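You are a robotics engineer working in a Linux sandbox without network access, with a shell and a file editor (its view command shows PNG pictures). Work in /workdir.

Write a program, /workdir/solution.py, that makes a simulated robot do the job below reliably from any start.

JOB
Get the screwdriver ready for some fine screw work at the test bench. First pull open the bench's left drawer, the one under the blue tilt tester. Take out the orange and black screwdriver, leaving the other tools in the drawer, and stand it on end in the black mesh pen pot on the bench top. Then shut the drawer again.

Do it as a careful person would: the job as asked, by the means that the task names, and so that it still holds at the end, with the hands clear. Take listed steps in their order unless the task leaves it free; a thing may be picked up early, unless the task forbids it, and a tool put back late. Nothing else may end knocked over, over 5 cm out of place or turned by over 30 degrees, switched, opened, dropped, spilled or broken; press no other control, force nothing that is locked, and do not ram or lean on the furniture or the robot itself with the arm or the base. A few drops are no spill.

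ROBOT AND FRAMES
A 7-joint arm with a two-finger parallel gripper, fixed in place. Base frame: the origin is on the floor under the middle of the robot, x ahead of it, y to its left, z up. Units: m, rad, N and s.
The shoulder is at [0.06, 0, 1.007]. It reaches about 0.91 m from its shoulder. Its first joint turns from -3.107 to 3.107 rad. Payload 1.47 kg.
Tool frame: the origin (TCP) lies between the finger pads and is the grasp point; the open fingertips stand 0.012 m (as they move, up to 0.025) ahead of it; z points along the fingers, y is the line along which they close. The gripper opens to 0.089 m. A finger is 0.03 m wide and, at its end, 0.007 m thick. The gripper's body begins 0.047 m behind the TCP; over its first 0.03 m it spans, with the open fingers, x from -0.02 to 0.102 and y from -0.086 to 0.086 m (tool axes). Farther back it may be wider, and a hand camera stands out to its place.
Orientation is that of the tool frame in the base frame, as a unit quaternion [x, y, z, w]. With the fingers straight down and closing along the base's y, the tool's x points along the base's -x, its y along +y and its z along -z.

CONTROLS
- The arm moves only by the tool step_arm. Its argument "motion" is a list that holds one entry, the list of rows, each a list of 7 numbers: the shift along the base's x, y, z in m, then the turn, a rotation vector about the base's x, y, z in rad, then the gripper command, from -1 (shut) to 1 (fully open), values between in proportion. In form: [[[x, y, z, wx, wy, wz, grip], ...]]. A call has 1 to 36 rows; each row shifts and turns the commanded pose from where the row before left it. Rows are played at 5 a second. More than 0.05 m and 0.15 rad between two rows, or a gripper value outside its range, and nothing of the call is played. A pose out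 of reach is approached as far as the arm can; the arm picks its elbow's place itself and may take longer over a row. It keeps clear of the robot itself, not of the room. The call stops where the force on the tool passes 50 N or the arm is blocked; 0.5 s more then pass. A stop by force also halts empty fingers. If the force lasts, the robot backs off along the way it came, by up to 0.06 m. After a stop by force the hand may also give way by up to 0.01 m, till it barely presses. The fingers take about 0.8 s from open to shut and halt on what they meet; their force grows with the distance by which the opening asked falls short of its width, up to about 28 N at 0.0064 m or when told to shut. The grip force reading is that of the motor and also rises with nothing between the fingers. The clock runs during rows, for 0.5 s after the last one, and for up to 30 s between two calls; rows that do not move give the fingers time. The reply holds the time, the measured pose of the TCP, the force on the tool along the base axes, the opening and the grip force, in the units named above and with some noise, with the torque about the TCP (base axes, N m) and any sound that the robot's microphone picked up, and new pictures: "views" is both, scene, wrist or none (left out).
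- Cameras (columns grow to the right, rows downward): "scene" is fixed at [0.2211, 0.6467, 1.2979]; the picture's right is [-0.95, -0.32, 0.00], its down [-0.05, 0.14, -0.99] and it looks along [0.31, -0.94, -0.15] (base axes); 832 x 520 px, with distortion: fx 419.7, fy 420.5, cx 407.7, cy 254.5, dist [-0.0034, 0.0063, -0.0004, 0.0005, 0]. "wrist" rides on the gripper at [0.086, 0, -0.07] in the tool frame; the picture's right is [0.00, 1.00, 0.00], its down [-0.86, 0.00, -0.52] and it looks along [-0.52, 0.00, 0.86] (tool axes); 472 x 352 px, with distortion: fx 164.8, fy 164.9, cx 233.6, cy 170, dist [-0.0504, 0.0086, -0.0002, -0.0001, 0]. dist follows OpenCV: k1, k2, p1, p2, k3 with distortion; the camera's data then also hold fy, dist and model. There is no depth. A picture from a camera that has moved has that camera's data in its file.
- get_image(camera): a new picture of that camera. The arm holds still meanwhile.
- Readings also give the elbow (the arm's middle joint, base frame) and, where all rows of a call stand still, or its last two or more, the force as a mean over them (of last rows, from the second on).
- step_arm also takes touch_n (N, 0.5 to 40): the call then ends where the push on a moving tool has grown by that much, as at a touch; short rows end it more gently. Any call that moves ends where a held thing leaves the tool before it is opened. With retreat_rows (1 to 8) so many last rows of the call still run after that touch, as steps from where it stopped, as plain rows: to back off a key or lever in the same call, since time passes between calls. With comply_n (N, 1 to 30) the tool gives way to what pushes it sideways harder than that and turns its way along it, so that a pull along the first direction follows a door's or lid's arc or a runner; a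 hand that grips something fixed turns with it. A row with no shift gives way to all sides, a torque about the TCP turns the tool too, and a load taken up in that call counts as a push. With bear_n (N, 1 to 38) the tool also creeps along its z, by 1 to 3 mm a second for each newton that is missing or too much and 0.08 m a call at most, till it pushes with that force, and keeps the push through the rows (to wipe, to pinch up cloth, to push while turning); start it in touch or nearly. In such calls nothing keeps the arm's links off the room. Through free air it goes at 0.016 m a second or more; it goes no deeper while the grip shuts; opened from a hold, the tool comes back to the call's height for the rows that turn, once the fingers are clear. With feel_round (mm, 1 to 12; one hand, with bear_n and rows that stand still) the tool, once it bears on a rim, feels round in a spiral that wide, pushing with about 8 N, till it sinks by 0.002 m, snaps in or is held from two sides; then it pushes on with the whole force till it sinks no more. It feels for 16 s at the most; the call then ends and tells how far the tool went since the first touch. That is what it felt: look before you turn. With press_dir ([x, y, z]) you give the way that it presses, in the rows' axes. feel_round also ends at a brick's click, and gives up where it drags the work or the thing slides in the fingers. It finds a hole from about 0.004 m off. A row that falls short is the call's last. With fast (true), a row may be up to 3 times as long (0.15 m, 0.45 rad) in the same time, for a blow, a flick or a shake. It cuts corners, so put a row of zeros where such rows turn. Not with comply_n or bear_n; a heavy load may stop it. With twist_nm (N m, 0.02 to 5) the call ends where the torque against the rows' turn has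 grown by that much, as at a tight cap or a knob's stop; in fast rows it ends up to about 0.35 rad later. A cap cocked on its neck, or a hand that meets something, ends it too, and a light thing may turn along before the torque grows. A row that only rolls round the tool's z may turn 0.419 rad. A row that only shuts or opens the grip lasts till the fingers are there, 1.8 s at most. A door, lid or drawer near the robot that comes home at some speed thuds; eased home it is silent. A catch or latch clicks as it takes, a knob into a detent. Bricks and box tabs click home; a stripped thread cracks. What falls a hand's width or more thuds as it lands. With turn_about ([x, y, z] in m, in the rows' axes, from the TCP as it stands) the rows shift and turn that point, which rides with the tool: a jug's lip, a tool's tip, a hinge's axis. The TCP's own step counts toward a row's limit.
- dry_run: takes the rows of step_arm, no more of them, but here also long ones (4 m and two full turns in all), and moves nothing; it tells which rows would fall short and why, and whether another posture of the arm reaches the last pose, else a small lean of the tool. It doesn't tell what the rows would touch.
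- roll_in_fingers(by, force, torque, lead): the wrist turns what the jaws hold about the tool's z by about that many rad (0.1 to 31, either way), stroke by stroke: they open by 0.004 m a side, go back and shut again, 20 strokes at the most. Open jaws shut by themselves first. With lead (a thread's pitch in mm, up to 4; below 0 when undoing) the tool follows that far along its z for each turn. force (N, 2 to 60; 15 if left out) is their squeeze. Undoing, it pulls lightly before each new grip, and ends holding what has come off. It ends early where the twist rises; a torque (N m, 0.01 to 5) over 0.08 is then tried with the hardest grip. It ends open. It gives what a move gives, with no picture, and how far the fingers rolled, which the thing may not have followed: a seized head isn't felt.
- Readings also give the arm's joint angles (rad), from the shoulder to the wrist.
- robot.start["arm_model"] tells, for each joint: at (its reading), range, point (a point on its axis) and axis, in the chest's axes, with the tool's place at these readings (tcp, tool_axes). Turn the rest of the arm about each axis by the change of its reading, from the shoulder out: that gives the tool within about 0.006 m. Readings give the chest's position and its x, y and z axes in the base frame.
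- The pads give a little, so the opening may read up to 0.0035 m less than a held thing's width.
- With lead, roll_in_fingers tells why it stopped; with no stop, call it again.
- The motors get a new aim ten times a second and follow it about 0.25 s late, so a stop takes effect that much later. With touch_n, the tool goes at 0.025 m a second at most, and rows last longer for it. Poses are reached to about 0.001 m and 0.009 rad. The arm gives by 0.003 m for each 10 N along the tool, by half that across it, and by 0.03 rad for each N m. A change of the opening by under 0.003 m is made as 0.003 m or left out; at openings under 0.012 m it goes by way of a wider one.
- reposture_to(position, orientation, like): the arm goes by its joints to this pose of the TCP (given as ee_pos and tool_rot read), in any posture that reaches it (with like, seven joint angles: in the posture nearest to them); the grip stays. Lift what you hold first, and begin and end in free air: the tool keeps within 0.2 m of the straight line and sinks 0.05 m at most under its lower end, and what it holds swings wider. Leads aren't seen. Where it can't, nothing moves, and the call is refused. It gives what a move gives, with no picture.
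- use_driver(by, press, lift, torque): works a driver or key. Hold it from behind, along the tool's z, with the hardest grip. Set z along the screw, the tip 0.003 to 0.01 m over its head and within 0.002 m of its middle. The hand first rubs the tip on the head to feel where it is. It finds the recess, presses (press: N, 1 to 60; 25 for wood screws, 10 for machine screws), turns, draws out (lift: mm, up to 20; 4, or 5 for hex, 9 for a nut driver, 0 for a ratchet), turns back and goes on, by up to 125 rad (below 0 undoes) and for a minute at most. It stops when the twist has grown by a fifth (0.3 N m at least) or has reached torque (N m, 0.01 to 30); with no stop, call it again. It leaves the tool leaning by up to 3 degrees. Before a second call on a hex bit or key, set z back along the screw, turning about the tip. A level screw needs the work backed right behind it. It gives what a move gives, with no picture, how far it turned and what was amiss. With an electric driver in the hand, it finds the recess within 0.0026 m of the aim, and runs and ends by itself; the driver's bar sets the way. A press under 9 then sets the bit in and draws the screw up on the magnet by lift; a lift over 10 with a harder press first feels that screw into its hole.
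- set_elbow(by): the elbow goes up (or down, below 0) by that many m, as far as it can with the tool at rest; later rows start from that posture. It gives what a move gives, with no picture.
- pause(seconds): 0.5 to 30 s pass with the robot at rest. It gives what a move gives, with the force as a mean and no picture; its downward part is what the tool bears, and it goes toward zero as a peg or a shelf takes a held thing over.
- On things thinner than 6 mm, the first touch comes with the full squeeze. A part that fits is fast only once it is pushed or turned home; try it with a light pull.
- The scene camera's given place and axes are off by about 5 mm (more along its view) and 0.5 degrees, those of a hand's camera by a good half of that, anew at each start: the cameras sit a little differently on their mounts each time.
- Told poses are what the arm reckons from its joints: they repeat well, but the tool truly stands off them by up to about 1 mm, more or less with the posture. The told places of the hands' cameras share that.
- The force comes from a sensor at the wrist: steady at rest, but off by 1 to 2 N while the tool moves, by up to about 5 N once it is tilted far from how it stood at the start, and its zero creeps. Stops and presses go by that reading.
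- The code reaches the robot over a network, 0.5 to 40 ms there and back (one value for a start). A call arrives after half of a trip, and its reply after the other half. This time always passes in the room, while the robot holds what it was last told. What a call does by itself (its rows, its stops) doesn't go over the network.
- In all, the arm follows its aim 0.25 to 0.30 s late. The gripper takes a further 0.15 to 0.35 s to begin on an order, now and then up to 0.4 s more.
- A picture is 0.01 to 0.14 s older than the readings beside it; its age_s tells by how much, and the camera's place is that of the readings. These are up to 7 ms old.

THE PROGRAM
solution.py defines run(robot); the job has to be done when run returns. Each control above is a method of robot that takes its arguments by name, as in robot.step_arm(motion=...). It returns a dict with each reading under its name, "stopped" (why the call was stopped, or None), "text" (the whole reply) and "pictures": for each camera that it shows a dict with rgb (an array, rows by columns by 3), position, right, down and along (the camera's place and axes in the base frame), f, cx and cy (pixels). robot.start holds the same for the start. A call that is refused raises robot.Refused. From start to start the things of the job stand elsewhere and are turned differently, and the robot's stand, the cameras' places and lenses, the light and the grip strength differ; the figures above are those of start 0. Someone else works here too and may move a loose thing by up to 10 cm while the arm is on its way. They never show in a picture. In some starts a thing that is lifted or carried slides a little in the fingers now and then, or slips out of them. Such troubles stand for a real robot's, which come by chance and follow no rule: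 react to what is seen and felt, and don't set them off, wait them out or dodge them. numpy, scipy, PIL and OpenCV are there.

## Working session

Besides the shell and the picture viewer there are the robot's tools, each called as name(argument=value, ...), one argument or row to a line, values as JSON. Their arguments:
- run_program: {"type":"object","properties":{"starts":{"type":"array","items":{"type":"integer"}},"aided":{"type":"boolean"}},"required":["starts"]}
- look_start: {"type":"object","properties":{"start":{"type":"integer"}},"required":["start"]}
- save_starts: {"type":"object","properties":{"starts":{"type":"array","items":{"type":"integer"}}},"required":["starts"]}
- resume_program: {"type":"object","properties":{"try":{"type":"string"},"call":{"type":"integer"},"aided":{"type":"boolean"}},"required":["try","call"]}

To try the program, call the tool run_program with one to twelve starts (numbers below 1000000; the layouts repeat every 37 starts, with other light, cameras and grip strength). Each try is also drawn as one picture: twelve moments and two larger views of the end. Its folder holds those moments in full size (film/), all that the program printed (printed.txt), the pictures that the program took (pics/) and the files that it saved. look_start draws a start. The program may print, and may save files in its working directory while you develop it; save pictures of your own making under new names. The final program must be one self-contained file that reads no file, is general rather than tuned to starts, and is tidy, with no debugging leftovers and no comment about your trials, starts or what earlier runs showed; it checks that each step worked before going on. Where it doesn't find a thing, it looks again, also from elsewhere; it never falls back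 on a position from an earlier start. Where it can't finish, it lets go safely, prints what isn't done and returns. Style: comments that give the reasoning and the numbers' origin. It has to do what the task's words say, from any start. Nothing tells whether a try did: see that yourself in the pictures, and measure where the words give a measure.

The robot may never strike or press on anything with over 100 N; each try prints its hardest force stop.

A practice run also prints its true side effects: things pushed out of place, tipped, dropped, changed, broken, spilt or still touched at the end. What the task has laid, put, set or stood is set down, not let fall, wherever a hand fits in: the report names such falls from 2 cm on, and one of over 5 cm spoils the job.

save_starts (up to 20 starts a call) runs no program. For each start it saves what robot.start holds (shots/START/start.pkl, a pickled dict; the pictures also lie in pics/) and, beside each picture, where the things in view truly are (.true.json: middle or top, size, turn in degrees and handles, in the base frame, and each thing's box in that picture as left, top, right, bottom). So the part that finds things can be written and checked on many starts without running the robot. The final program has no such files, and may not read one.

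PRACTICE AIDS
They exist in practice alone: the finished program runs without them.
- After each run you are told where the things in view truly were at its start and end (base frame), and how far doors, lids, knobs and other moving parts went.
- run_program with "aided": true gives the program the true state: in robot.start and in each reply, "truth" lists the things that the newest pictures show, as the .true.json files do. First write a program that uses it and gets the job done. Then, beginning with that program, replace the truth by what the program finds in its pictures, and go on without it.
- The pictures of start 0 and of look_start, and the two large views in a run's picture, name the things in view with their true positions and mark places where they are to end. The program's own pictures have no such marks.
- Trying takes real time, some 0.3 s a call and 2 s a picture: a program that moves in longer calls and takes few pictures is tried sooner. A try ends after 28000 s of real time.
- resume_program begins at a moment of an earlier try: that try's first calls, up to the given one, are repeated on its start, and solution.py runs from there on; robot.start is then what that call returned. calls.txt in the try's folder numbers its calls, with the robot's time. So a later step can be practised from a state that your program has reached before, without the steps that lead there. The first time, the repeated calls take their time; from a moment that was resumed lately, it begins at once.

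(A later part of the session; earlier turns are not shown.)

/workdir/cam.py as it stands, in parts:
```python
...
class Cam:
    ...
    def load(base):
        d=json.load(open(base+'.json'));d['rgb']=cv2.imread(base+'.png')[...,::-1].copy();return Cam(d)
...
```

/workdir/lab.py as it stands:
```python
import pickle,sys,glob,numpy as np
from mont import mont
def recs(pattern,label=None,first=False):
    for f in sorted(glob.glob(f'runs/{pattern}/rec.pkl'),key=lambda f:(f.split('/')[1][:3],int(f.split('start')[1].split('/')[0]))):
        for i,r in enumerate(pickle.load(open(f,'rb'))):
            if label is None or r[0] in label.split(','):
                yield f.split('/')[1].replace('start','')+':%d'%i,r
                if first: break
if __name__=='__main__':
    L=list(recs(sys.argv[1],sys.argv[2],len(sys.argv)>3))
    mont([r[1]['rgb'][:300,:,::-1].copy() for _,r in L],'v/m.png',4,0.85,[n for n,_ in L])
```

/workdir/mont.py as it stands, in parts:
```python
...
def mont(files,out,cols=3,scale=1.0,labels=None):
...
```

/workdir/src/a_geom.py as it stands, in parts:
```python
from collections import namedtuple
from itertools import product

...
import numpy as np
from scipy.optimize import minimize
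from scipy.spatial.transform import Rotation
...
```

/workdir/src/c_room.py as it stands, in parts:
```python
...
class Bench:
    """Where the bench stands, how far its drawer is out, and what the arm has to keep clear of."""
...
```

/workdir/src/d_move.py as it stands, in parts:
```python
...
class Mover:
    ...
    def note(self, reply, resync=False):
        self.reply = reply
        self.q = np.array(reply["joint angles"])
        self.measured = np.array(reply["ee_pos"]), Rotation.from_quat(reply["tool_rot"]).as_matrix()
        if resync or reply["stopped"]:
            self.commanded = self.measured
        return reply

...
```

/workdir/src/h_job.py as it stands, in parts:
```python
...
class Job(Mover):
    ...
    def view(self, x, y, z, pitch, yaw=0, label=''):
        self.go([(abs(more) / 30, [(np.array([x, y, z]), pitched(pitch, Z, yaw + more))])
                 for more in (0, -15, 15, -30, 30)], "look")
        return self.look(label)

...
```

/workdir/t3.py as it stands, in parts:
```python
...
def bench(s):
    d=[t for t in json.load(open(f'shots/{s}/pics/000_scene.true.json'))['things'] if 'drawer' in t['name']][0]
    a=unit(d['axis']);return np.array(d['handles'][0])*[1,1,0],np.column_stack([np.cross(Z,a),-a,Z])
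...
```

run_program(
  starts=[17,19,20,21,22,23,24,25,26,28],
  aided=true,
)

```text
start 17: the program ran to its end; ended at 165 s after 93 calls; force stops 0; side effects: none; picture: runs/015_start17/film.png
truly, at the start (base frame, m): left test bench drawer middle [0.767, -0.504, 0.778], slid to 0.0 (shut 0.0, open 0.415); pen pot middle [0.541, -0.498, 0.949], turned -45.0 degrees
truly, at the end (base frame, m): left test bench drawer middle [0.767, -0.504, 0.778], slid to 0.0001 (shut 0.0, open 0.415); cross screwdriver middle [0.538, -0.492, 1.005], turned 133.0 degrees; pen pot middle [0.541, -0.498, 0.949], turned -45.0 degrees; gauge power switch middle [0.535, -0.605, 0.95], turned to -7.0 degrees (shut -7.0, open 7.0); return key middle [0.828, -0.312, 0.943], slid to -0.0 (shut 0.0, open 0.005); zero key middle [0.468, -0.672, 0.948], slid to -0.0 (shut 0.0, open 0.005); start key middle [0.871, -0.269, 0.943], slid to -0.0 (shut 0.0, open 0.005); tilt plate middle [0.851, -0.45, 0.978], turned to -0.0 degrees (shut 0.0, open 45.0); tilt tester power switch middle [0.913, -0.227, 0.945], turned to -7.0 degrees (shut -7.0, open 7.0)
truly, parts that move: left test bench drawer slides from 0 (shut) to 415 (open) mm: 0 at the start, 0 to 415 on the way, 0.1 at the end; gauge power switch turns from -7 (shut) to 7 (open) degrees: -7 at the start, -7 to -7 on the way, -7 at the end; tilt tester power switch turns from -7 (shut) to 7 (open) degrees: -7 at the start, -7 to -7 on the way, -7 at the end; tilt plate turns from 0 (shut) to 45 (open) degrees: -0 at the start, -0 to -0 on the way, -0 at the end; return key slides from 0 (shut) to 5 (open) mm: -0 at the start, -0 to -0 on the way, -0 at the end; start key slides from 0 (shut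) to 5 (open) mm: -0 at the start, -0 to -0 on the way, -0 at the end; zero key slides from 0 (shut) to 5 (open) mm: -0 at the start, -0 to -0 on the way, -0 at the end; gauge pad slides from 0 (shut) to 20 (open) mm: -0 at the start, -0 to -0 on the way, -0 at the end

start 19: the program ran to its end; ended at 166 s after 91 calls; force stops 0; side effects: none; picture: runs/015_start19/film.png
truly, at the start (base frame, m): left test bench drawer middle [0.732, -0.469, 0.778], slid to 0.0 (shut 0.0, open 0.415); pen pot middle [0.521, -0.458, 0.951], turned 163.0 degrees
truly, at the end (base frame, m): left test bench drawer middle [0.732, -0.469, 0.778], slid to 0.0001 (shut 0.0, open 0.415); cross screwdriver middle [0.493, -0.445, 1.005], turned 156.0 degrees; pen pot middle [0.521, -0.458, 0.951], turned 163.0 degrees; gauge power switch middle [0.5, -0.57, 0.95], turned to -7.0 degrees (shut -7.0, open 7.0); return key middle [0.793, -0.276, 0.943], slid to -0.0 (shut 0.0, open 0.005); zero key middle [0.432, -0.637, 0.948], slid to -0.0 (shut 0.0, open 0.005); start key middle [0.835, -0.234, 0.943], slid to -0.0 (shut 0.0, open 0.005); tilt plate middle [0.815, -0.415, 0.978], turned to -0.0 degrees (shut 0.0, open 45.0); tilt tester power switch middle [0.878, -0.191, 0.945], turned to -7.0 degrees (shut -7.0, open 7.0)
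truly, parts that move: left test bench drawer slides from 0 (shut) to 415 (open) mm: 0 at the start, 0 to 415 on the way, 0.1 at the end; gauge power switch turns from -7 (shut) to 7 (open) degrees: -7 at the start, -7 to -7 on the way, -7 at the end; zero key slides from 0 (shut) to 5 (open) mm: -0 at the start, -0 to -0 on the way, -0 at the end; return key slides from 0 (shut) to 5 (open) mm: -0 at the start, -0 to -0 on the way, -0 at the end; start key slides from 0 (shut) to 5 (open) mm: -0 at the start, -0 to -0 on the way, -0 at the end; tilt tester power switch turns from -7 (shut) to 7 (open) degrees: -7 at the start, -7 to -7 on the way, -7 at the end; tilt plate turns from 0 (shut) to 45 (open) degrees: -0 at the start, -0 to -0 on the way, -0 at the end; gauge pad slides from 0 (shut) to 20 (open) mm: -0 at the start, -0 to -0 on the way, -0 at the end

start 20: the program ran to its end; ended at 176 s after 96 calls; force stops 0; side effects: none; picture: runs/015_start20/film.png
truly, at the start (base frame, m): left test bench drawer middle [0.235, -0.899, 0.778], slid to 0.0 (shut 0.0, open 0.415); pen pot middle [0.08, -0.735, 0.949], turned -90.0 degrees
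truly, at the end (base frame, m): left test bench drawer middle [0.235, -0.899, 0.778], slid to -0.0 (shut 0.0, open 0.415); cross screwdriver middle [0.085, -0.731, 1.005], turned 39.0 degrees; pen pot middle [0.08, -0.735, 0.949], turned -90.0 degrees; gauge power switch middle [0.0, -0.806, 0.95], turned to -7.0 degrees (shut -7.0, open 7.0); return key middle [0.415, -0.806, 0.943], slid to -0.0 (shut 0.0, open 0.005); zero key middle [-0.095, -0.806, 0.948], slid to -0.0 (shut 0.0, open 0.005); start key middle [0.475, -0.806, 0.943], slid to -0.0 (shut 0.0, open 0.005); tilt plate middle [0.333, -0.92, 0.978], turned to -0.0 degrees (shut 0.0, open 45.0); tilt tester power switch middle [0.535, -0.806, 0.945], turned to -7.0 degrees (shut -7.0, open 7.0)
truly, parts that move: left test bench drawer slides from 0 (shut) to 415 (open) mm: 0 at the start, 0 to 415 on the way, -0 at the end; gauge power switch turns from -7 (shut) to 7 (open) degrees: -7 at the start, -7 to -7 on the way, -7 at the end; zero key slides from 0 (shut) to 5 (open) mm: -0 at the start, -0 to -0 on the way, -0 at the end; return key slides from 0 (shut) to 5 (open) mm: -0 at the start, -0 to -0 on the way, -0 at the end; tilt plate turns from 0 (shut) to 45 (open) degrees: -0 at the start, -0 to -0 on the way, -0 at the end; start key slides from 0 (shut) to 5 (open) mm: -0 at the start, -0 to -0 on the way, -0 at the end; tilt tester power switch turns from -7 (shut) to 7 (open) degrees: -7 at the start, -7 to -7 on the way, -7 at the end; gauge pad slides from 0 (shut) to 20 (open) mm: -0 at the start, -0 to -0 on the way, -0 at the end

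start 21: the program ran to its end; ended at 214 s after 120 calls; force stops 0; side effects: none; picture: runs/015_start21/film.png
truly, at the start (base frame, m): left test bench drawer middle [0.185, -0.899, 0.778], slid to 0.0 (shut 0.0, open 0.415); pen pot middle [0.03, -0.735, 0.949], turned -90.0 degrees
truly, at the end (base frame, m): left test bench drawer middle [0.185, -0.899, 0.778], slid to 0.0001 (shut 0.0, open 0.415); cross screwdriver middle [0.035, -0.73, 1.005], turned 39.0 degrees; pen pot middle [0.03, -0.735, 0.949], turned -90.0 degrees; gauge power switch middle [-0.05, -0.806, 0.95], turned to -7.0 degrees (shut -7.0, open 7.0); return key middle [0.365, -0.806, 0.943], slid to -0.0 (shut 0.0, open 0.005); zero key middle [-0.145, -0.806, 0.948], slid to -0.0 (shut 0.0, open 0.005); start key middle [0.425, -0.806, 0.943], slid to -0.0 (shut 0.0, open 0.005); tilt plate middle [0.283, -0.92, 0.978], turned to -0.0 degrees (shut 0.0, open 45.0); tilt tester power switch middle [0.485, -0.806, 0.945], turned to -7.0 degrees (shut -7.0, open 7.0)
truly, parts that move: left test bench drawer slides from 0 (shut) to 415 (open) mm: 0 at the start, 0 to 415 on the way, 0.1 at the end; return key slides from 0 (shut) to 5 (open) mm: -0 at the start, -0 to -0 on the way, -0 at the end; start key slides from 0 (shut) to 5 (open) mm: -0 at the start, -0 to -0 on the way, -0 at the end; tilt tester power switch turns from -7 (shut) to 7 (open) degrees: -7 at the start, -7 to -7 on the way, -7 at the end; tilt plate turns from 0 (shut) to 45 (open) degrees: -0 at the start, -0 to -0 on the way, -0 at the end; gauge power switch turns from -7 (shut) to 7 (open) degrees: -7 at the start, -7 to -7 on the way, -7 at the end; zero key slides from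 0 (shut) to 5 (open) mm: -0 at the start, -0 to -0 on the way, -0 at the end; gauge pad slides from 0 (shut) to 20 (open) mm: -0 at the start, -0 to -0 on the way, -0 at the end

start 22: the program ran to its end; ended at 218 s after 127 calls; force stops 0; side effects: none; picture: runs/015_start22/film.png
truly, at the start (base frame, m): left test bench drawer middle [0.135, -0.849, 0.778], slid to 0.0 (shut 0.0, open 0.415); pen pot middle [-0.02, -0.685, 0.949], turned -90.0 degrees
truly, at the end (base frame, m): left test bench drawer middle [0.135, -0.434, 0.778], slid to 0.415 (shut 0.0, open 0.415); cross screwdriver middle [-0.02, -0.628, 0.848], turned 107.0 degrees; pen pot middle [-0.02, -0.686, 0.949], turned -90.0 degrees; thick hex key middle [0.193, -0.6, 0.749], turned -92.0 degrees; start key middle [0.375, -0.756, 0.943], slid to -0.0 (shut 0.0, open 0.005); thin hex key middle [0.078, -0.585, 0.749], turned -88.0 degrees; tilt tester power switch middle [0.435, -0.756, 0.945], turned to -7.0 degrees (shut -7.0, open 7.0)
truly, parts that move: left test bench drawer slides from 0 (shut) to 415 (open) mm: 0 at the start, 0 to 415 on the way, 415 at the end; gauge power switch turns from -7 (shut) to 7 (open) degrees: -7 at the start, -7 to -7 on the way, -7 at the end; return key slides from 0 (shut) to 5 (open) mm: -0 at the start, -0 to -0 on the way, -0 at the end; start key slides from 0 (shut) to 5 (open) mm: -0 at the start, -0 to -0 on the way, -0 at the end; tilt tester power switch turns from -7 (shut) to 7 (open) degrees: -7 at the start, -7 to -7 on the way, -7 at the end; tilt plate turns from 0 (shut) to 45 (open) degrees: -0 at the start, -0 to -0 on the way, -0 at the end; zero key slides from 0 (shut) to 5 (open) mm: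 -0 at the start, -0 to -0 on the way, -0 at the end; gauge pad slides from 0 (shut) to 20 (open) mm: -0 at the start, -0 to -0 on the way, -0 at the end

start 23: the program ran to its end; ended at 161 s after 93 calls; force stops 0; side effects: none; picture: runs/015_start23/film.png
truly, at the start (base frame, m): left test bench drawer middle [0.185, -0.799, 0.778], slid to 0.0 (shut 0.0, open 0.415); pen pot middle [0.03, -0.635, 0.949], turned -90.0 degrees
truly, at the end (base frame, m): left test bench drawer middle [0.185, -0.799, 0.778], slid to 0.0 (shut 0.0, open 0.415); cross screwdriver middle [0.031, -0.628, 1.005], turned 68.0 degrees; pen pot middle [0.03, -0.635, 0.949], turned -90.0 degrees; gauge power switch middle [-0.05, -0.706, 0.95], turned to -7.0 degrees (shut -7.0, open 7.0); return key middle [0.365, -0.706, 0.943], slid to -0.0 (shut 0.0, open 0.005); zero key middle [-0.145, -0.706, 0.948], slid to -0.0 (shut 0.0, open 0.005); start key middle [0.425, -0.706, 0.943], slid to -0.0 (shut 0.0, open 0.005); tilt plate middle [0.283, -0.82, 0.978], turned to -0.0 degrees (shut 0.0, open 45.0); tilt tester power switch middle [0.485, -0.706, 0.945], turned to -7.0 degrees (shut -7.0, open 7.0)
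truly, parts that move: left test bench drawer slides from 0 (shut) to 415 (open) mm: 0 at the start, 0 to 415 on the way, 0 at the end; return key slides from 0 (shut) to 5 (open) mm: -0 at the start, -0 to -0 on the way, -0 at the end; start key slides from 0 (shut) to 5 (open) mm: -0 at the start, -0 to -0 on the way, -0 at the end; tilt tester power switch turns from -7 (shut) to 7 (open) degrees: -7 at the start, -7 to -7 on the way, -7 at the end; tilt plate turns from 0 (shut) to 45 (open) degrees: -0 at the start, -0 to -0 on the way, -0 at the end; gauge power switch turns from -7 (shut) to 7 (open) degrees: -7 at the start, -7 to -7 on the way, -7 at the end; zero key slides from 0 (shut) to 5 (open) mm: -0 at the start, -0 to -0 on the way, -0 at the end; gauge pad slides from 0 (shut) to 20 (open) mm: -0 at the start, -0 to -0 on the way, -0 at the end

start 24: the program ran to its end; ended at 213 s after 115 calls; force stops 0; side effects: none; picture: runs/015_start24/film.png
truly, at the start (base frame, m): left test bench drawer middle [0.185, -0.899, 0.778], slid to 0.0 (shut 0.0, open 0.415); pen pot middle [0.03, -0.735, 0.949], turned -90.0 degrees
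truly, at the end (base frame, m): left test bench drawer middle [0.185, -0.899, 0.778], slid to -0.0 (shut 0.0, open 0.415); cross screwdriver middle [0.031, -0.731, 1.005], turned 85.0 degrees; pen pot middle [0.03, -0.735, 0.949], turned -90.0 degrees; gauge power switch middle [-0.05, -0.806, 0.95], turned to -7.0 degrees (shut -7.0, open 7.0); return key middle [0.365, -0.806, 0.943], slid to -0.0 (shut 0.0, open 0.005); zero key middle [-0.145, -0.806, 0.948], slid to -0.0 (shut 0.0, open 0.005); start key middle [0.425, -0.806, 0.943], slid to -0.0 (shut 0.0, open 0.005); tilt plate middle [0.283, -0.92, 0.978], turned to -0.0 degrees (shut 0.0, open 45.0); tilt tester power switch middle [0.485, -0.806, 0.945], turned to -7.0 degrees (shut -7.0, open 7.0)
truly, parts that move: left test bench drawer slides from 0 (shut) to 415 (open) mm: 0 at the start, 0 to 415 on the way, -0 at the end; return key slides from 0 (shut) to 5 (open) mm: -0 at the start, -0 to -0 on the way, -0 at the end; start key slides from 0 (shut) to 5 (open) mm: -0 at the start, -0 to -0 on the way, -0 at the end; tilt tester power switch turns from -7 (shut) to 7 (open) degrees: -7 at the start, -7 to -7 on the way, -7 at the end; tilt plate turns from 0 (shut) to 45 (open) degrees: -0 at the start, -0 to -0 on the way, -0 at the end; gauge power switch turns from -7 (shut) to 7 (open) degrees: -7 at the start, -7 to -7 on the way, -7 at the end; zero key slides from 0 (shut) to 5 (open) mm: -0 at the start, -0 to -0 on the way, -0 at the end; gauge pad slides from 0 (shut) to 20 (open) mm: -0 at the start, -0 to -0 on the way, -0 at the end

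start 25: the program ran to its end; ended at 172 s after 92 calls; force stops 0; side effects: none; picture: runs/015_start25/film.png
truly, at the start (base frame, m): left test bench drawer middle [0.185, -0.849, 0.778], slid to 0.0 (shut 0.0, open 0.415); pen pot middle [0.043, -0.693, 0.951], turned -156.0 degrees
truly, at the end (base frame, m): left test bench drawer middle [0.185, -0.849, 0.778], slid to -0.0 (shut 0.0, open 0.415); cross screwdriver middle [0.021, -0.67, 1.004], turned 134.0 degrees; pen pot middle [0.043, -0.693, 0.951], turned -156.0 degrees; gauge power switch middle [-0.05, -0.756, 0.95], turned to -7.0 degrees (shut -7.0, open 7.0); return key middle [0.365, -0.756, 0.943], slid to -0.0 (shut 0.0, open 0.005); zero key middle [-0.145, -0.756, 0.948], slid to -0.0 (shut 0.0, open 0.005); start key middle [0.425, -0.756, 0.943], slid to -0.0 (shut 0.0, open 0.005); tilt plate middle [0.283, -0.87, 0.978], turned to -0.0 degrees (shut 0.0, open 45.0); tilt tester power switch middle [0.485, -0.756, 0.945], turned to -7.0 degrees (shut -7.0, open 7.0)
truly, parts that move: left test bench drawer slides from 0 (shut) to 415 (open) mm: 0 at the start, 0 to 415 on the way, -0 at the end; gauge power switch turns from -7 (shut) to 7 (open) degrees: -7 at the start, -7 to -7 on the way, -7 at the end; zero key slides from 0 (shut) to 5 (open) mm: -0 at the start, -0 to -0 on the way, -0 at the end; return key slides from 0 (shut) to 5 (open) mm: -0 at the start, -0 to -0 on the way, -0 at the end; tilt plate turns from 0 (shut) to 45 (open) degrees: -0 at the start, -0 to -0 on the way, -0 at the end; start key slides from 0 (shut) to 5 (open) mm: -0 at the start, -0 to -0 on the way, -0 at the end; tilt tester power switch turns from -7 (shut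) to 7 (open) degrees: -7 at the start, -7 to -7 on the way, -7 at the end; gauge pad slides from 0 (shut) to 20 (open) mm: -0 at the start, -0 to -0 on the way, -0 at the end

start 26: the program ran to its end; ended at 273 s after 153 calls; force stops 0; side effects: none; picture: runs/015_start26/film.png
truly, at the start (base frame, m): left test bench drawer middle [0.235, -0.849, 0.778], slid to 0.0 (shut 0.0, open 0.415); pen pot middle [0.08, -0.685, 0.949], turned -90.0 degrees
truly, at the end (base frame, m): left test bench drawer middle [0.235, -0.849, 0.778], slid to -0.0 (shut 0.0, open 0.415); cross screwdriver middle [0.081, -0.677, 1.005], turned 67.0 degrees; pen pot middle [0.08, -0.685, 0.949], turned -90.0 degrees; gauge power switch middle [0.0, -0.756, 0.95], turned to -7.0 degrees (shut -7.0, open 7.0); return key middle [0.415, -0.756, 0.943], slid to -0.0 (shut 0.0, open 0.005); zero key middle [-0.095, -0.756, 0.948], slid to -0.0 (shut 0.0, open 0.005); start key middle [0.475, -0.756, 0.943], slid to -0.0 (shut 0.0, open 0.005); tilt plate middle [0.333, -0.87, 0.978], turned to -0.0 degrees (shut 0.0, open 45.0)
truly, parts that move: left test bench drawer slides from 0 (shut) to 415 (open) mm: 0 at the start, 0 to 415 on the way, -0 at the end; return key slides from 0 (shut) to 5 (open) mm: -0 at the start, -0 to -0 on the way, -0 at the end; start key slides from 0 (shut) to 5 (open) mm: -0 at the start, -0 to -0 on the way, -0 at the end; tilt tester power switch turns from -7 (shut) to 7 (open) degrees: -7 at the start, -7 to -7 on the way, -7 at the end; tilt plate turns from 0 (shut) to 45 (open) degrees: -0 at the start, -0 to -0 on the way, -0 at the end; gauge power switch turns from -7 (shut) to 7 (open) degrees: -7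 at the start, -7 to -7 on the way, -7 at the end; zero key slides from 0 (shut) to 5 (open) mm: -0 at the start, -0 to -0 on the way, -0 at the end; gauge pad slides from 0 (shut) to 20 (open) mm: -0 at the start, -0 to -0 on the way, -0 at the end

start 28: the program ran to its end; ended at 171 s after 93 calls; force stops 0; side effects: none; picture: runs/015_start28/film.png
truly, at the start (base frame, m): left test bench drawer middle [0.185, -0.899, 0.778], slid to 0.0 (shut 0.0, open 0.415); pen pot middle [0.03, -0.735, 0.949], turned -90.0 degrees
truly, at the end (base frame, m): left test bench drawer middle [0.185, -0.899, 0.778], slid to 0.0001 (shut 0.0, open 0.415); cross screwdriver middle [0.024, -0.731, 1.005], turned 141.0 degrees; pen pot middle [0.03, -0.735, 0.949], turned -90.0 degrees; gauge power switch middle [-0.05, -0.806, 0.95], turned to -7.0 degrees (shut -7.0, open 7.0); return key middle [0.365, -0.806, 0.943], slid to -0.0 (shut 0.0, open 0.005); zero key middle [-0.145, -0.806, 0.948], slid to -0.0 (shut 0.0, open 0.005); start key middle [0.425, -0.806, 0.943], slid to -0.0 (shut 0.0, open 0.005); tilt plate middle [0.283, -0.92, 0.978], turned to -0.0 degrees (shut 0.0, open 45.0); tilt tester power switch middle [0.485, -0.806, 0.945], turned to -7.0 degrees (shut -7.0, open 7.0)
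truly, parts that move: left test bench drawer slides from 0 (shut) to 415 (open) mm: 0 at the start, 0 to 415 on the way, 0.1 at the end; gauge power switch turns from -7 (shut) to 7 (open) degrees: -7 at the start, -7 to -7 on the way, -7 at the end; zero key slides from 0 (shut) to 5 (open) mm: -0 at the start, -0 to -0 on the way, -0 at the end; return key slides from 0 (shut) to 5 (open) mm: -0 at the start, -0 to -0 on the way, -0 at the end; tilt tester power switch turns from -7 (shut) to 7 (open) degrees: -7 at the start, -7 to -7 on the way, -7 at the end; tilt plate turns from 0 (shut) to 45 (open) degrees: -0 at the start, -0 to -0 on the way, -0 at the end; start key slides from 0 (shut) to 5 (open) mm: -0 at the start, -0 to -0 on the way, -0 at the end; gauge pad slides from 0 (shut) to 20 (open) mm: -0 at the start, -0 to -0 on the way, -0 at the end
```

```bash
cd /workdir; grep -n "LOST\|SLID\|!!!\|^shift\|END" runs/015*/log.txt | cut -c1-230; tail -22 runs/015_start22/log.txt | cut -c1-220; for s in 19 25; do grep "in t\|down t\|away t\|lifted\|sight\|over" runs/015_start$s/log.txt | cut -c1-200; done
```

```text
runs/015_start17/log.txt:39:END {'name': 'cross screwdriver', 'centre': [0.538, -0.492, 1.005], 'size': [0.204, 0.034, 0.031], 'yaw': 133.0, 'tilt': 93, 'foot_top_z': [0.903, 1.108], 'handles': [[0.54, -0.495, 0.949]]}
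runs/015_start19/log.txt:43:END {'name': 'cross screwdriver', 'centre': [0.493, -0.445, 1.005], 'size': [0.204, 0.034, 0.031], 'yaw': 156.0, 'tilt': 106, 'foot_top_z': [0.902, 1.109], 'handles': [[0.507, -0.452, 0.951]]}
runs/015_start20/log.txt:41:END {'name': 'cross screwdriver', 'centre': [0.085, -0.731, 1.005], 'size': [0.204, 0.034, 0.031], 'yaw': 39.0, 'tilt': 93, 'foot_top_z': [0.903, 1.108], 'handles': [[0.082, -0.733, 0.949]]}
runs/015_start21/log.txt:17:shift (array([ 0.036, -0.   ,  0.006]), array([-0.985,  0.   ,  0.174])) (0.044, 0.033, np.float64(0.010999999999999996), np.float64(0.02997317952175805)) [-0.006  0.174 -0.985] [-0.008 -0.132  0.   ]
runs/015_start21/log.txt:50:END {'name': 'cross screwdriver', 'centre': [0.035, -0.73, 1.005], 'size': [0.204, 0.034, 0.031], 'yaw': 39.0, 'tilt': 93, 'foot_top_z': [0.903, 1.108], 'handles': [[0.032, -0.733, 0.949]]}
runs/015_start22/log.txt:26:LOST stopped in row 13: the held thing left the tool; the commanded pose is now the measured one
runs/015_start22/log.txt:27:!!! the screwdriver slipped out of the fingers
runs/015_start22/log.txt:32:!!! the arm has no clear way to the screwdriver
runs/015_start22/log.txt:37:!!! the arm has no clear way to the screwdriver
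runs/015_start22/log.txt:42:!!! the arm has no clear way to the screwdriver
runs/015_start22/log.txt:47:!!! the arm has no clear way to the screwdriver
runs/015_start22/log.txt:52:!!! the arm has no clear way to the screwdriver
runs/015_start22/log.txt:57:!!! the arm has no clear way to the screwdriver
runs/015_start22/log.txt:62:!!! the arm has no clear way to the screwdriver
runs/015_start22/log.txt:67:!!! the arm has no clear way to the screwdriver
runs/015_start22/log.txt:72:!!! the arm has no clear way to the screwdriver
runs/015_start22/log.txt:73:!!! GAVE UP it did not work in ten goes
runs/015_start23/log.txt:40:END {'name': 'cross screwdriver', 'centre': [0.031, -0.628, 1.005], 'size': [0.204, 0.034, 0.031], 'yaw': 68.0, 'tilt': 93, 'foot_top_z': [0.903, 1.108], 'handles': [[0.029, -0.632, 0.949]]}
runs/015_start24/log.txt:16:shift (array([-0.124, -0.   ,  0.016]), array([1., 0., 0.])) (0.015, 0.006, np.float64(0.008999999999999994), np.float64(0.013764577464988893)) [-0.081 -0.349 -0.934] [0.002 0.06  0.   ]
runs/015_start24/log.txt:52:END {'name': 'cross screwdriver', 'centre': [0.031, -0.731, 1.005], 'size': [0.204, 0.034, 0.031], 'yaw': 85.0, 'tilt': 93, 'foot_top_z': [0.903, 1.108], 'handles': [[0.03, -0.735, 0.949]]}
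runs/015_start25/log.txt:41:END {'name': 'cross screwdriver', 'centre': [0.021, -0.67, 1.004], 'size': [0.204, 0.034, 0.031], 'yaw': 134.0, 'tilt': 109, 'foot_top_z': [0.902, 1.107], 'handles': [[0.034, -0.684, 0.951]]}
runs/015_start26/log.txt:17:shift (array([-0.036, -0.   ,  0.006]), array([0.985, 0.   , 0.174])) (0.044, 0.033, np.float64(0.010999999999999996), np.float64(0.007873668379780109)) [-0.012  0.173 -0.985] [ 0.037 -0.086  0.   ]
runs/015_start26/log.txt:30:!!! the screwdriver is not where it was
runs/015_start26/log.txt:36:shift (array([-0.036,  0.   ,  0.006]), array([0.985, 0.   , 0.174])) (0.044, 0.033, np.float64(0.010999999999999996), np.float64(0.027331469125703115)) [-0.018  0.173 -0.985] [-0.005 -0.086  0.   ]
runs/015_start26/log.txt:55:!!! SLID (array([ 0.125, -0.   ,  0.035]), array([-0.986,  0.   , -0.167])) (array([0.125, 0.   , 0.041]), array([-0.975, -0.   , -0.221]))
runs/015_start26/log.txt:70:END {'name': 'cross screwdriver', 'centre': [0.081, -0.677, 1.005], 'size': [0.204, 0.034, 0.031], 'yaw': 67.0, 'tilt': 93, 'foot_top_z': [0.903, 1.108], 'handles': [[0.079, -0.681, 0.949]]}
runs/015_start28/log.txt:40:END {'name': 'cross screwdriver', 'centre': [0.024, -0.731, 1.005], 'size': [0.204, 0.034, 0.031], 'yaw': 141.0, 'tilt': 93, 'foot_top_z': [0.903, 1.108], 'handles': [[0.027, -0.733, 0.949]]}
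!!! the arm has no clear way to the screwdriver
begin 0 5 cost 0.00 total 0.10 ease 2.18 [ 0.923  0.961 -2.349  2.585  0.786  0.918 -0.319] 1 165.4
SNAP 19 find t 167.2 drv [ 0.153 -0.033  0.746] [ 0.018 -0.053  0.998] inhand pot [0.155 0.02 ]
begin 0 5 cost 0.00 total 0.12 ease 2.61 [ 0.892  0.952 -1.995  2.469  0.914  0.766 -0.075] 1 168.4
SNAP 20 find t 169.4 drv [ 0.153 -0.033  0.746] [ 0.018 -0.053  0.998] inhand pot [0.155 0.02 ]
!!! the arm has no clear way to the screwdriver
begin 0 5 cost 0.00 total 0.10 ease 2.17 [ 0.945  0.944 -2.362  2.588  0.763  0.901 -0.302] 1 179.3
SNAP 21 find t 180.3 drv [ 0.153 -0.033  0.746] [ 0.018 -0.053  0.998] inhand pot [0.155 0.02 ]
begin 0 5 cost 0.00 total 0.12 ease 2.61 [ 0.892  0.952 -1.995  2.469  0.913  0.766 -0.074] 1 181.5
SNAP 22 find t 182.5 drv [ 0.153 -0.033  0.746] [ 0.018 -0.053  0.998] inhand pot [0.155 0.02 ]
!!! the arm has no clear way to the screwdriver
begin 0 5 cost 0.00 total 0.10 ease 2.16 [ 0.953  0.938 -2.366  2.589  0.755  0.896 -0.296] 1 192.8
SNAP 23 find t 194.6 drv [ 0.153 -0.033  0.746] [ 0.018 -0.053  0.998] inhand pot [0.155 0.02 ]
begin 0 5 cost 0.00 total 0.12 ease 2.61 [ 0.892  0.952 -1.995  2.469  0.913  0.766 -0.074] 1 195.8
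SNAP 24 find t 196.8 drv [ 0.153 -0.033  0.746] [ 0.018 -0.053  0.998] inhand pot [0.155 0.02 ]
!!! the arm has no clear way to the screwdriver
begin 0 5 cost 0.00 total 0.10 ease 2.16 [ 0.954  0.937 -2.367  2.589  0.754  0.895 -0.295] 1 207.3
SNAP 25 find t 208.3 drv [ 0.153 -0.033  0.746] [ 0.018 -0.053  0.998] inhand pot [0.155 0.02 ]
begin 0 5 cost 0.00 total 0.12 ease 2.61 [ 0.892  0.952 -1.995  2.469  0.913  0.766 -0.074] 1 210.3
SNAP 26 find t 211.3 drv [ 0.153 -0.033  0.746] [ 0.018 -0.053  0.998] inhand pot [0.155 0.02 ]
!!! the arm has no clear way to the screwdriver
!!! GAVE UP it did not work in ten goes
SNAP 7 lifted t 85.8 drv [ 0.014 -0.091  0.916] [ 0.025 -1.     0.   ] inhand [ 0.125 -0.001  0.036] [-0.985  0.013 -0.171] pot [0.141 0.026]
SNAP 8 sight t 94.1 drv [ 0.041 -0.184  0.99 ] [0.    0.754 0.657] inhand [0.125 0.    0.037] [-0.983  0.001 -0.185] pot [0.141 0.026]
SNAP 9 over t 98.2 drv [0.141 0.025 1.022] [0. 0. 1.] inhand [ 0.125 -0.     0.037] [-0.982  0.003 -0.187] pot [0.141 0.026]
SNAP 10 in t 104.6 drv [0.141 0.025 0.922] [0. 0. 1.] inhand [ 0.124 -0.     0.037] [-0.982  0.003 -0.187] pot [0.141 0.026]
SNAP 11 down t 109.1 drv [0.142 0.025 0.906] [0. 0. 1.] inhand [ 0.124 -0.001  0.037] [-0.983  0.004 -0.186] pot [0.141 0.026]
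SNAP 12 away t 115.3 drv [0.142 0.024 0.907] [ 0.088 -0.264  0.96 ] inhand pot [0.141 0.026]
SNAP 7 lifted t 87.5 drv [ 0.057 -0.157  0.914] [-0.724 -0.689  0.018] inhand [0.124 0.001 0.038] [-0.982 -0.007 -0.191] pot [0.142 0.027]
SNAP 8 sight t 94.2 drv [ 0.139 -0.204  0.99 ] [-0.58   0.492  0.65 ] inhand [0.124 0.    0.037] [-0.983 -0.008 -0.182] pot [0.142 0.027]
SNAP 9 over t 98.1 drv [0.141 0.03  1.02 ] [ 0.    -0.018  1.   ] inhand [ 0.125 -0.001  0.038] [-0.981  0.008 -0.192] pot [0.142 0.027]
SNAP 10 in t 104.5 drv [0.141 0.027 0.92 ] [0.    0.018 1.   ] inhand [0.124 0.001 0.036] [-0.984 -0.021 -0.179] pot [0.142 0.027]
SNAP 11 down t 108.8 drv [0.14  0.029 0.906] [0. 0. 1.] inhand [0.125 0.    0.037] [-0.984 -0.006 -0.181] pot [0.142 0.027]
SNAP 12 away t 115.3 drv [0.14  0.029 0.908] [ 0.231 -0.248  0.941] inhand pot [0.142 0.027]
```

View /workdir/runs/015_start22/film.png

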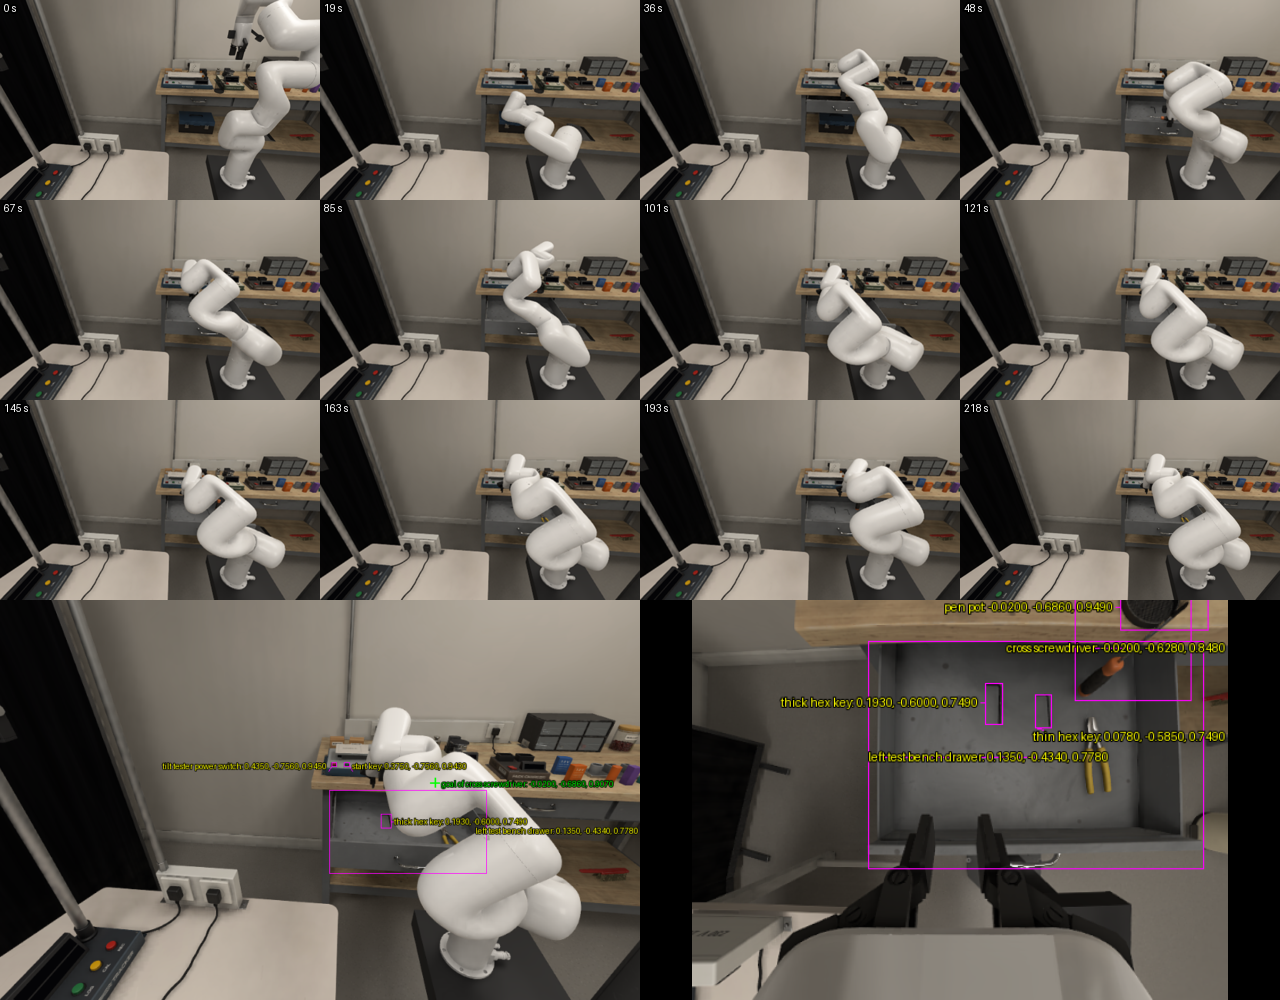

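```bash
cd /workdir; cat mont.py; python3 - <<'E'
import pickle,numpy as np
from mont import mont
from lab import recs
L=[];N=[]
for s in (0,3,8,14,17,22,29,35):
    st=pickle.load(open(f'shots/{s}/start.pkl','rb'));L.append(st['pictures']['wrist']['rgb'][:300,:,::-1].copy());N.append(str(s))
R=list(recs('015_start2[0135]','bench'))
for n,r in R: L.append(r[1]['rgb'][:300,:,::-1].copy());N.append(n)
mont(L,'v/m.png',4,0.9,N)
E
```

```text
import sys,cv2,numpy as np
def mont(files,out,cols=3,scale=1.0,labels=None):
    ims=[cv2.imread(f) if isinstance(f,str) else f for f in files]
    ims=[cv2.resize(i,None,fx=scale,fy=scale,interpolation=cv2.INTER_AREA if scale<1 else cv2.INTER_CUBIC) for i in ims]
    h=max(i.shape[0] for i in ims);w=max(i.shape[1] for i in ims)
    rows=(len(ims)+cols-1)//cols
    M=np.zeros((rows*h,cols*w,3),np.uint8)
    for k,i in enumerate(ims):
        if labels: cv2.putText(i,str(labels[k]),(5,18),0,0.55,(0,255,255),1)
        M[k//cols*h:k//cols*h+i.shape[0],k%cols*w:k%cols*w+i.shape[1]]=i
    cv2.imwrite(out,M)
```

View /workdir/v/m.png

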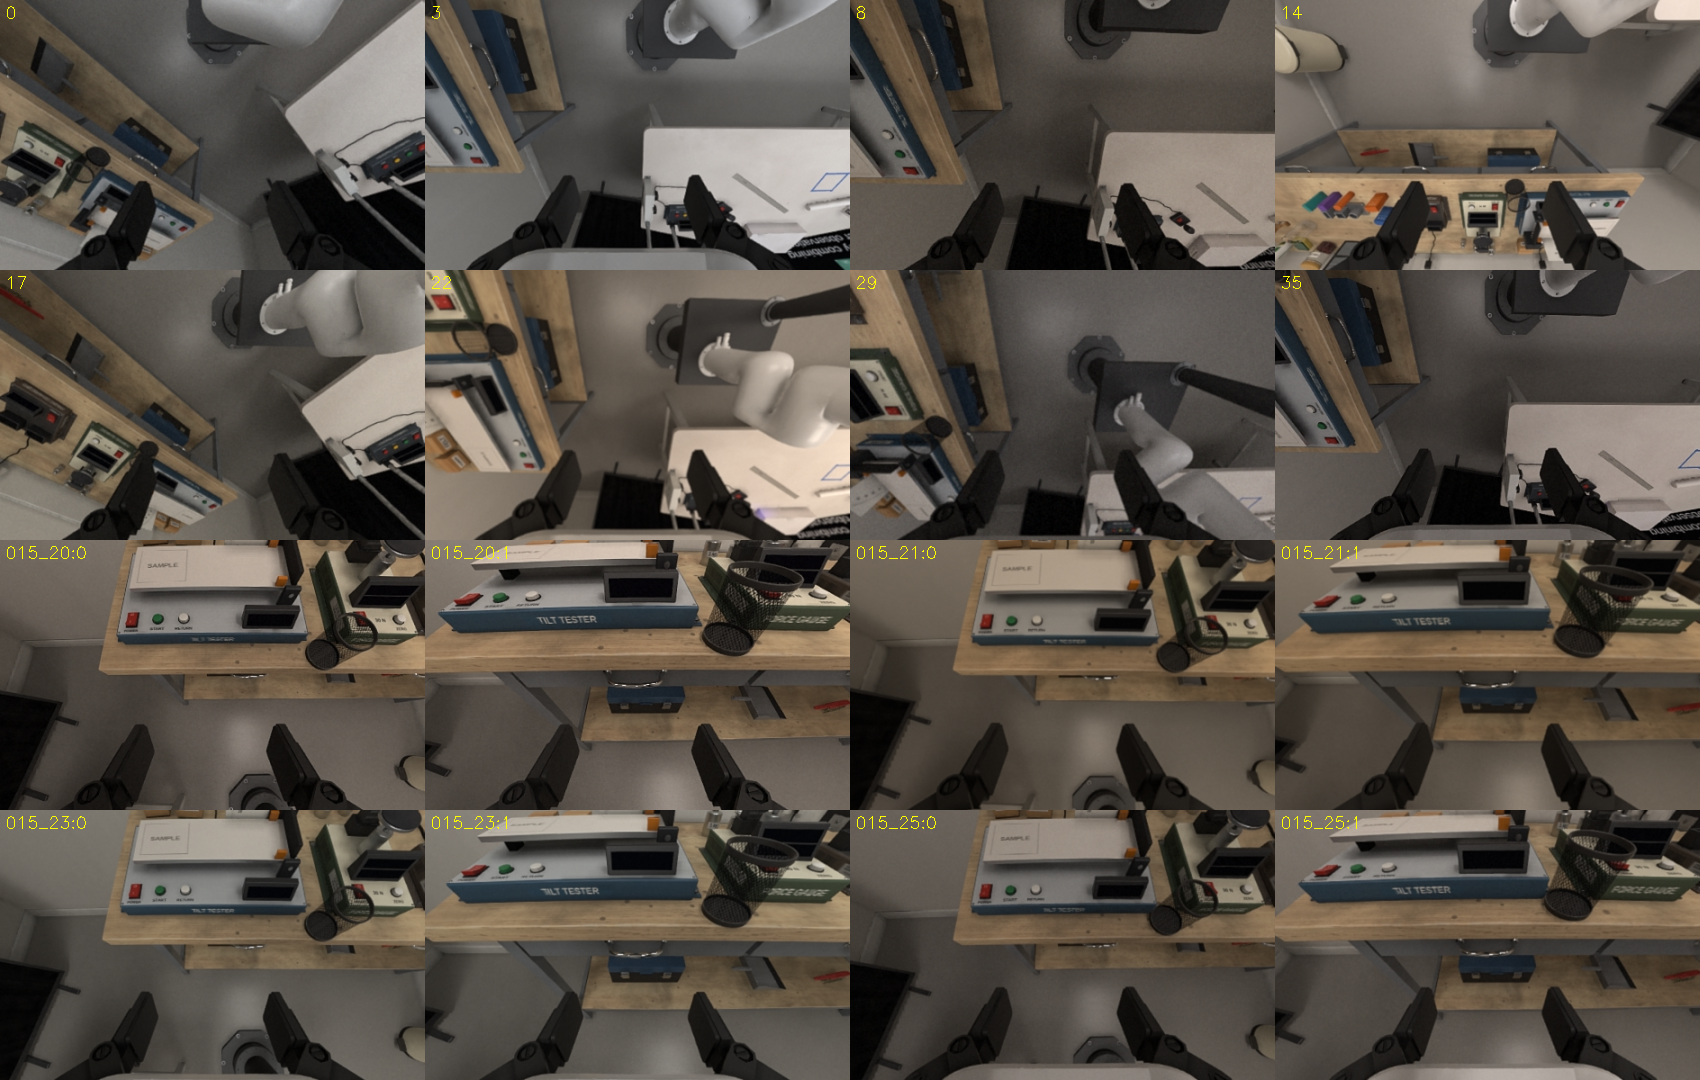

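```bash
cd /workdir; cat > src/e_cam.py <<'E'
class Camera:
    """A hand camera picture with its camera's place, in the bench frame (or the base frame, with no bench)."""

    def __init__(self, reply, bench=None, mount=np.zeros(3)):
        picture = reply["pictures"]["wrist"]
        self.rgb = np.asarray(picture["rgb"], np.float32)
        self.axes = np.array([picture["right"], picture["down"], picture["along"]], float)
        self.position = picture["position"] + mount @ self.axes
        self.tool = np.array(reply["ee_pos"]), Rotation.from_quat(reply["tool_rot"]).as_matrix()
        if bench:
            self.position, self.axes = bench.local(self.position), self.axes @ bench.axes
            self.tool = bench.local(self.tool[0]), bench.axes.T @ self.tool[1]
        self.focal = np.array([picture["f"], picture.get("fy", picture["f"])])
        self.centre = np.array([picture["cx"], picture["cy"]])
        self.dist = np.array(picture.get("dist", np.zeros(5)), float)
        self.width = reply["width"]

    def pixels(self, points):
        """Where the points show; those behind the camera land far outside the picture."""
        local = (points - self.position) @ self.axes.T
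        depth = np.maximum(local[..., 2], 1e-6)
        x, y = local[..., 0] / depth, local[..., 1] / depth
        k1, k2, p1, p2, k3 = self.dist
        r2 = np.minimum(x * x + y * y, 5)  # past the picture's corners the polynomial no longer holds
        scale = 1 + r2 * (k1 + r2 * (k2 + r2 * k3)) + 2 * p1 * y + 2 * p2 * x
        return np.clip(np.stack([x * scale + p2 * r2, y * scale + p1 * r2], -1) * self.focal + self.centre, -3e3, 3e3)

    def rays(self, pixels):
        flat = ((np.asarray(pixels, float) - self.centre) / self.focal).reshape(-1, 1, 2)
        ideal = cv2.undistortPoints(flat, np.eye(3), self.dist).reshape(-1, 2)
        rays = np.c_[ideal, np.ones(len(ideal))] @ self.axes
        return rays / np.linalg.norm(rays, axis=1, keepdims=True)

    def on_level(self, pixels, height):
        rays = self.rays(pixels)
        return self.position + rays * ((height - self.position[2]) / np.minimum(rays[:, 2], -1e-3))[:, None]

    def sample(self, image, points):
        """The image's values at the points, with 0 for those out of view."""
        pixels = self.pixels(points)
        return map_coordinates(image, [pixels[..., 1], pixels[..., 0]], order=1)

    @cached_property
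    def light(self):
        return self.rgb.mean(2)
E
sed -i 's/^from itertools import product/from functools import cached_property\nfrom itertools import product/; s/^from scipy.optimize import minimize/from scipy.ndimage import map_coordinates\nfrom scipy.optimize import minimize/' src/a_geom.py
cat > dev.py <<'E'
import pickle,glob,sys,time
exec(''.join(open(f'src/{n}.py').read() for n in 'a_geom z_dev b_arm c_room e_cam e_see f_plan'.split()))
from mont import mont
def reply_of(r):
    label,pic,tr,place,opened,meas,width=r
    return {'pictures':{'wrist':pic},'truth':tr,'ee_pos':meas[0],'tool_rot':Rotation.from_matrix(meas[1]).as_quat(),'width':width}
def runs(pattern):
    for f in sorted(glob.glob(f'runs/{pattern}/rec.pkl'),key=lambda f:(f.split('/')[1][:3],int(f.split('start')[1].split('/')[0]))):
        name=f.split('/')[1]; s=int(name.split('start')[1]); R=pickle.load(open(f,'rb'))
        yield name.replace('start',''),s,R
def start_of(s): return pickle.load(open(f'shots/{s}/start.pkl','rb'))
def bench_of(r):
    b=Bench(*r[3]); b.opened=r[4]; return b
def bgr(c): return np.ascontiguousarray(c.rgb[...,::-1]).astype(np.uint8)
E
touch src/e_see.py
cat > t5.py <<'E'
from dev import *
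L=[];N=[]
for name,s,R in list(runs('015_*'))[:6]:
    cams=[Camera(start_of(s))]+[Camera(reply_of(r)) for r in R if r[0]=='bench']
    g=np.max([c.light for c in cams],0); c=cams[-1]
    k=4
    im=cv2.cvtColor(np.clip(g*2.2,0,255).astype(np.uint8),cv2.COLOR_GRAY2BGR)[185:275,115:355]
    im=cv2.resize(im,None,fx=k,fy=k,interpolation=cv2.INTER_CUBIC)
    for side in (-1,1):
        P=np.array([[x,side*y,z] for x in (-.011,.011) for y in (OPENW:=0.0444,0.0514) for z in (0.012,-0.02)])
        uv=(c.pixels(c.tool[0]+P@c.tool[1].T)-[115,185]+.5)*k-.5
        for p in uv: cv2.circle(im,tuple(p.astype(int)),2,(0,0,255),-1)
    L.append(im);N.append(name)
    print(name,c.focal,c.centre,(c.position-c.tool[0])@c.tool[1],c.width,cams[0].width, cams[0].focal)
mont(L,'v/m.png',2,0.85,N)
E
python3 t5.py
```

```text
  File "/workdir/t5.py", line 10
    P=np.array([[x,side*y,z] for x in (-.011,.011) for y in (OPENW:=0.0444,0.0514) for z in (0.012,-0.02)])
                                                             ^^^^^^^^^^^^^
SyntaxError: assignment expression cannot be used in a comprehension iterable expression
```

View /workdir/v/m.png

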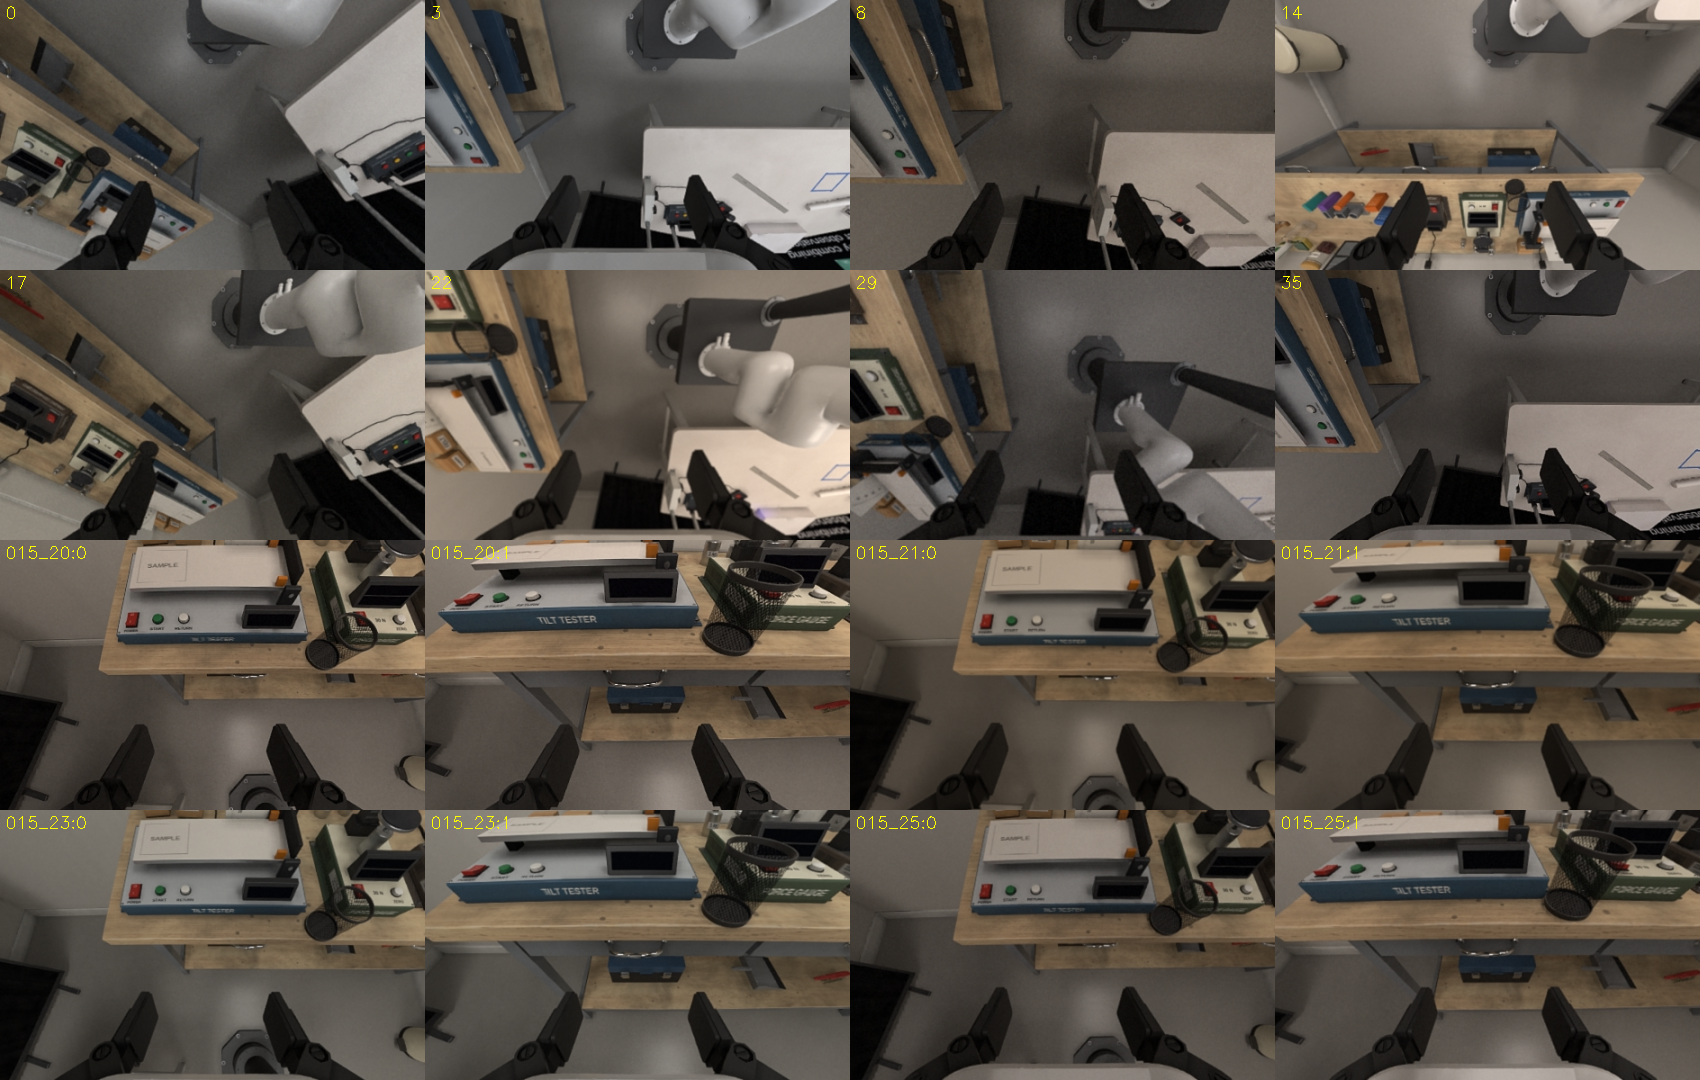

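```bash
cd /workdir; sed -i 's/(OPENW:=0.0444,/(0.0444,/' t5.py; rm v/m.png; python3 t5.py
```

```text
015_17 [164.8 164.9] [233.6 170. ] [ 0.086 -0.    -0.069] 0.0888 0.0888 [164.8 164.9]
015_19 [164.8 164.9] [233.6 170. ] [ 0.086 -0.001 -0.069] 0.0887 0.0887 [164.8 164.9]
015_20 [164.8 164.9] [233.6 170. ] [ 0.086 -0.001 -0.07 ] 0.0889 0.0889 [164.8 164.9]
015_21 [164.8 164.9] [233.6 170. ] [ 0.086  0.001 -0.07 ] 0.0887 0.0887 [164.8 164.9]
015_22 [164.8 164.9] [233.6 170. ] [ 0.086 -0.001 -0.07 ] 0.0888 0.0888 [164.8 164.9]
015_23 [164.8 164.9] [233.6 170. ] [ 0.085  0.001 -0.07 ] 0.0888 0.0888 [164.8 164.9]
```

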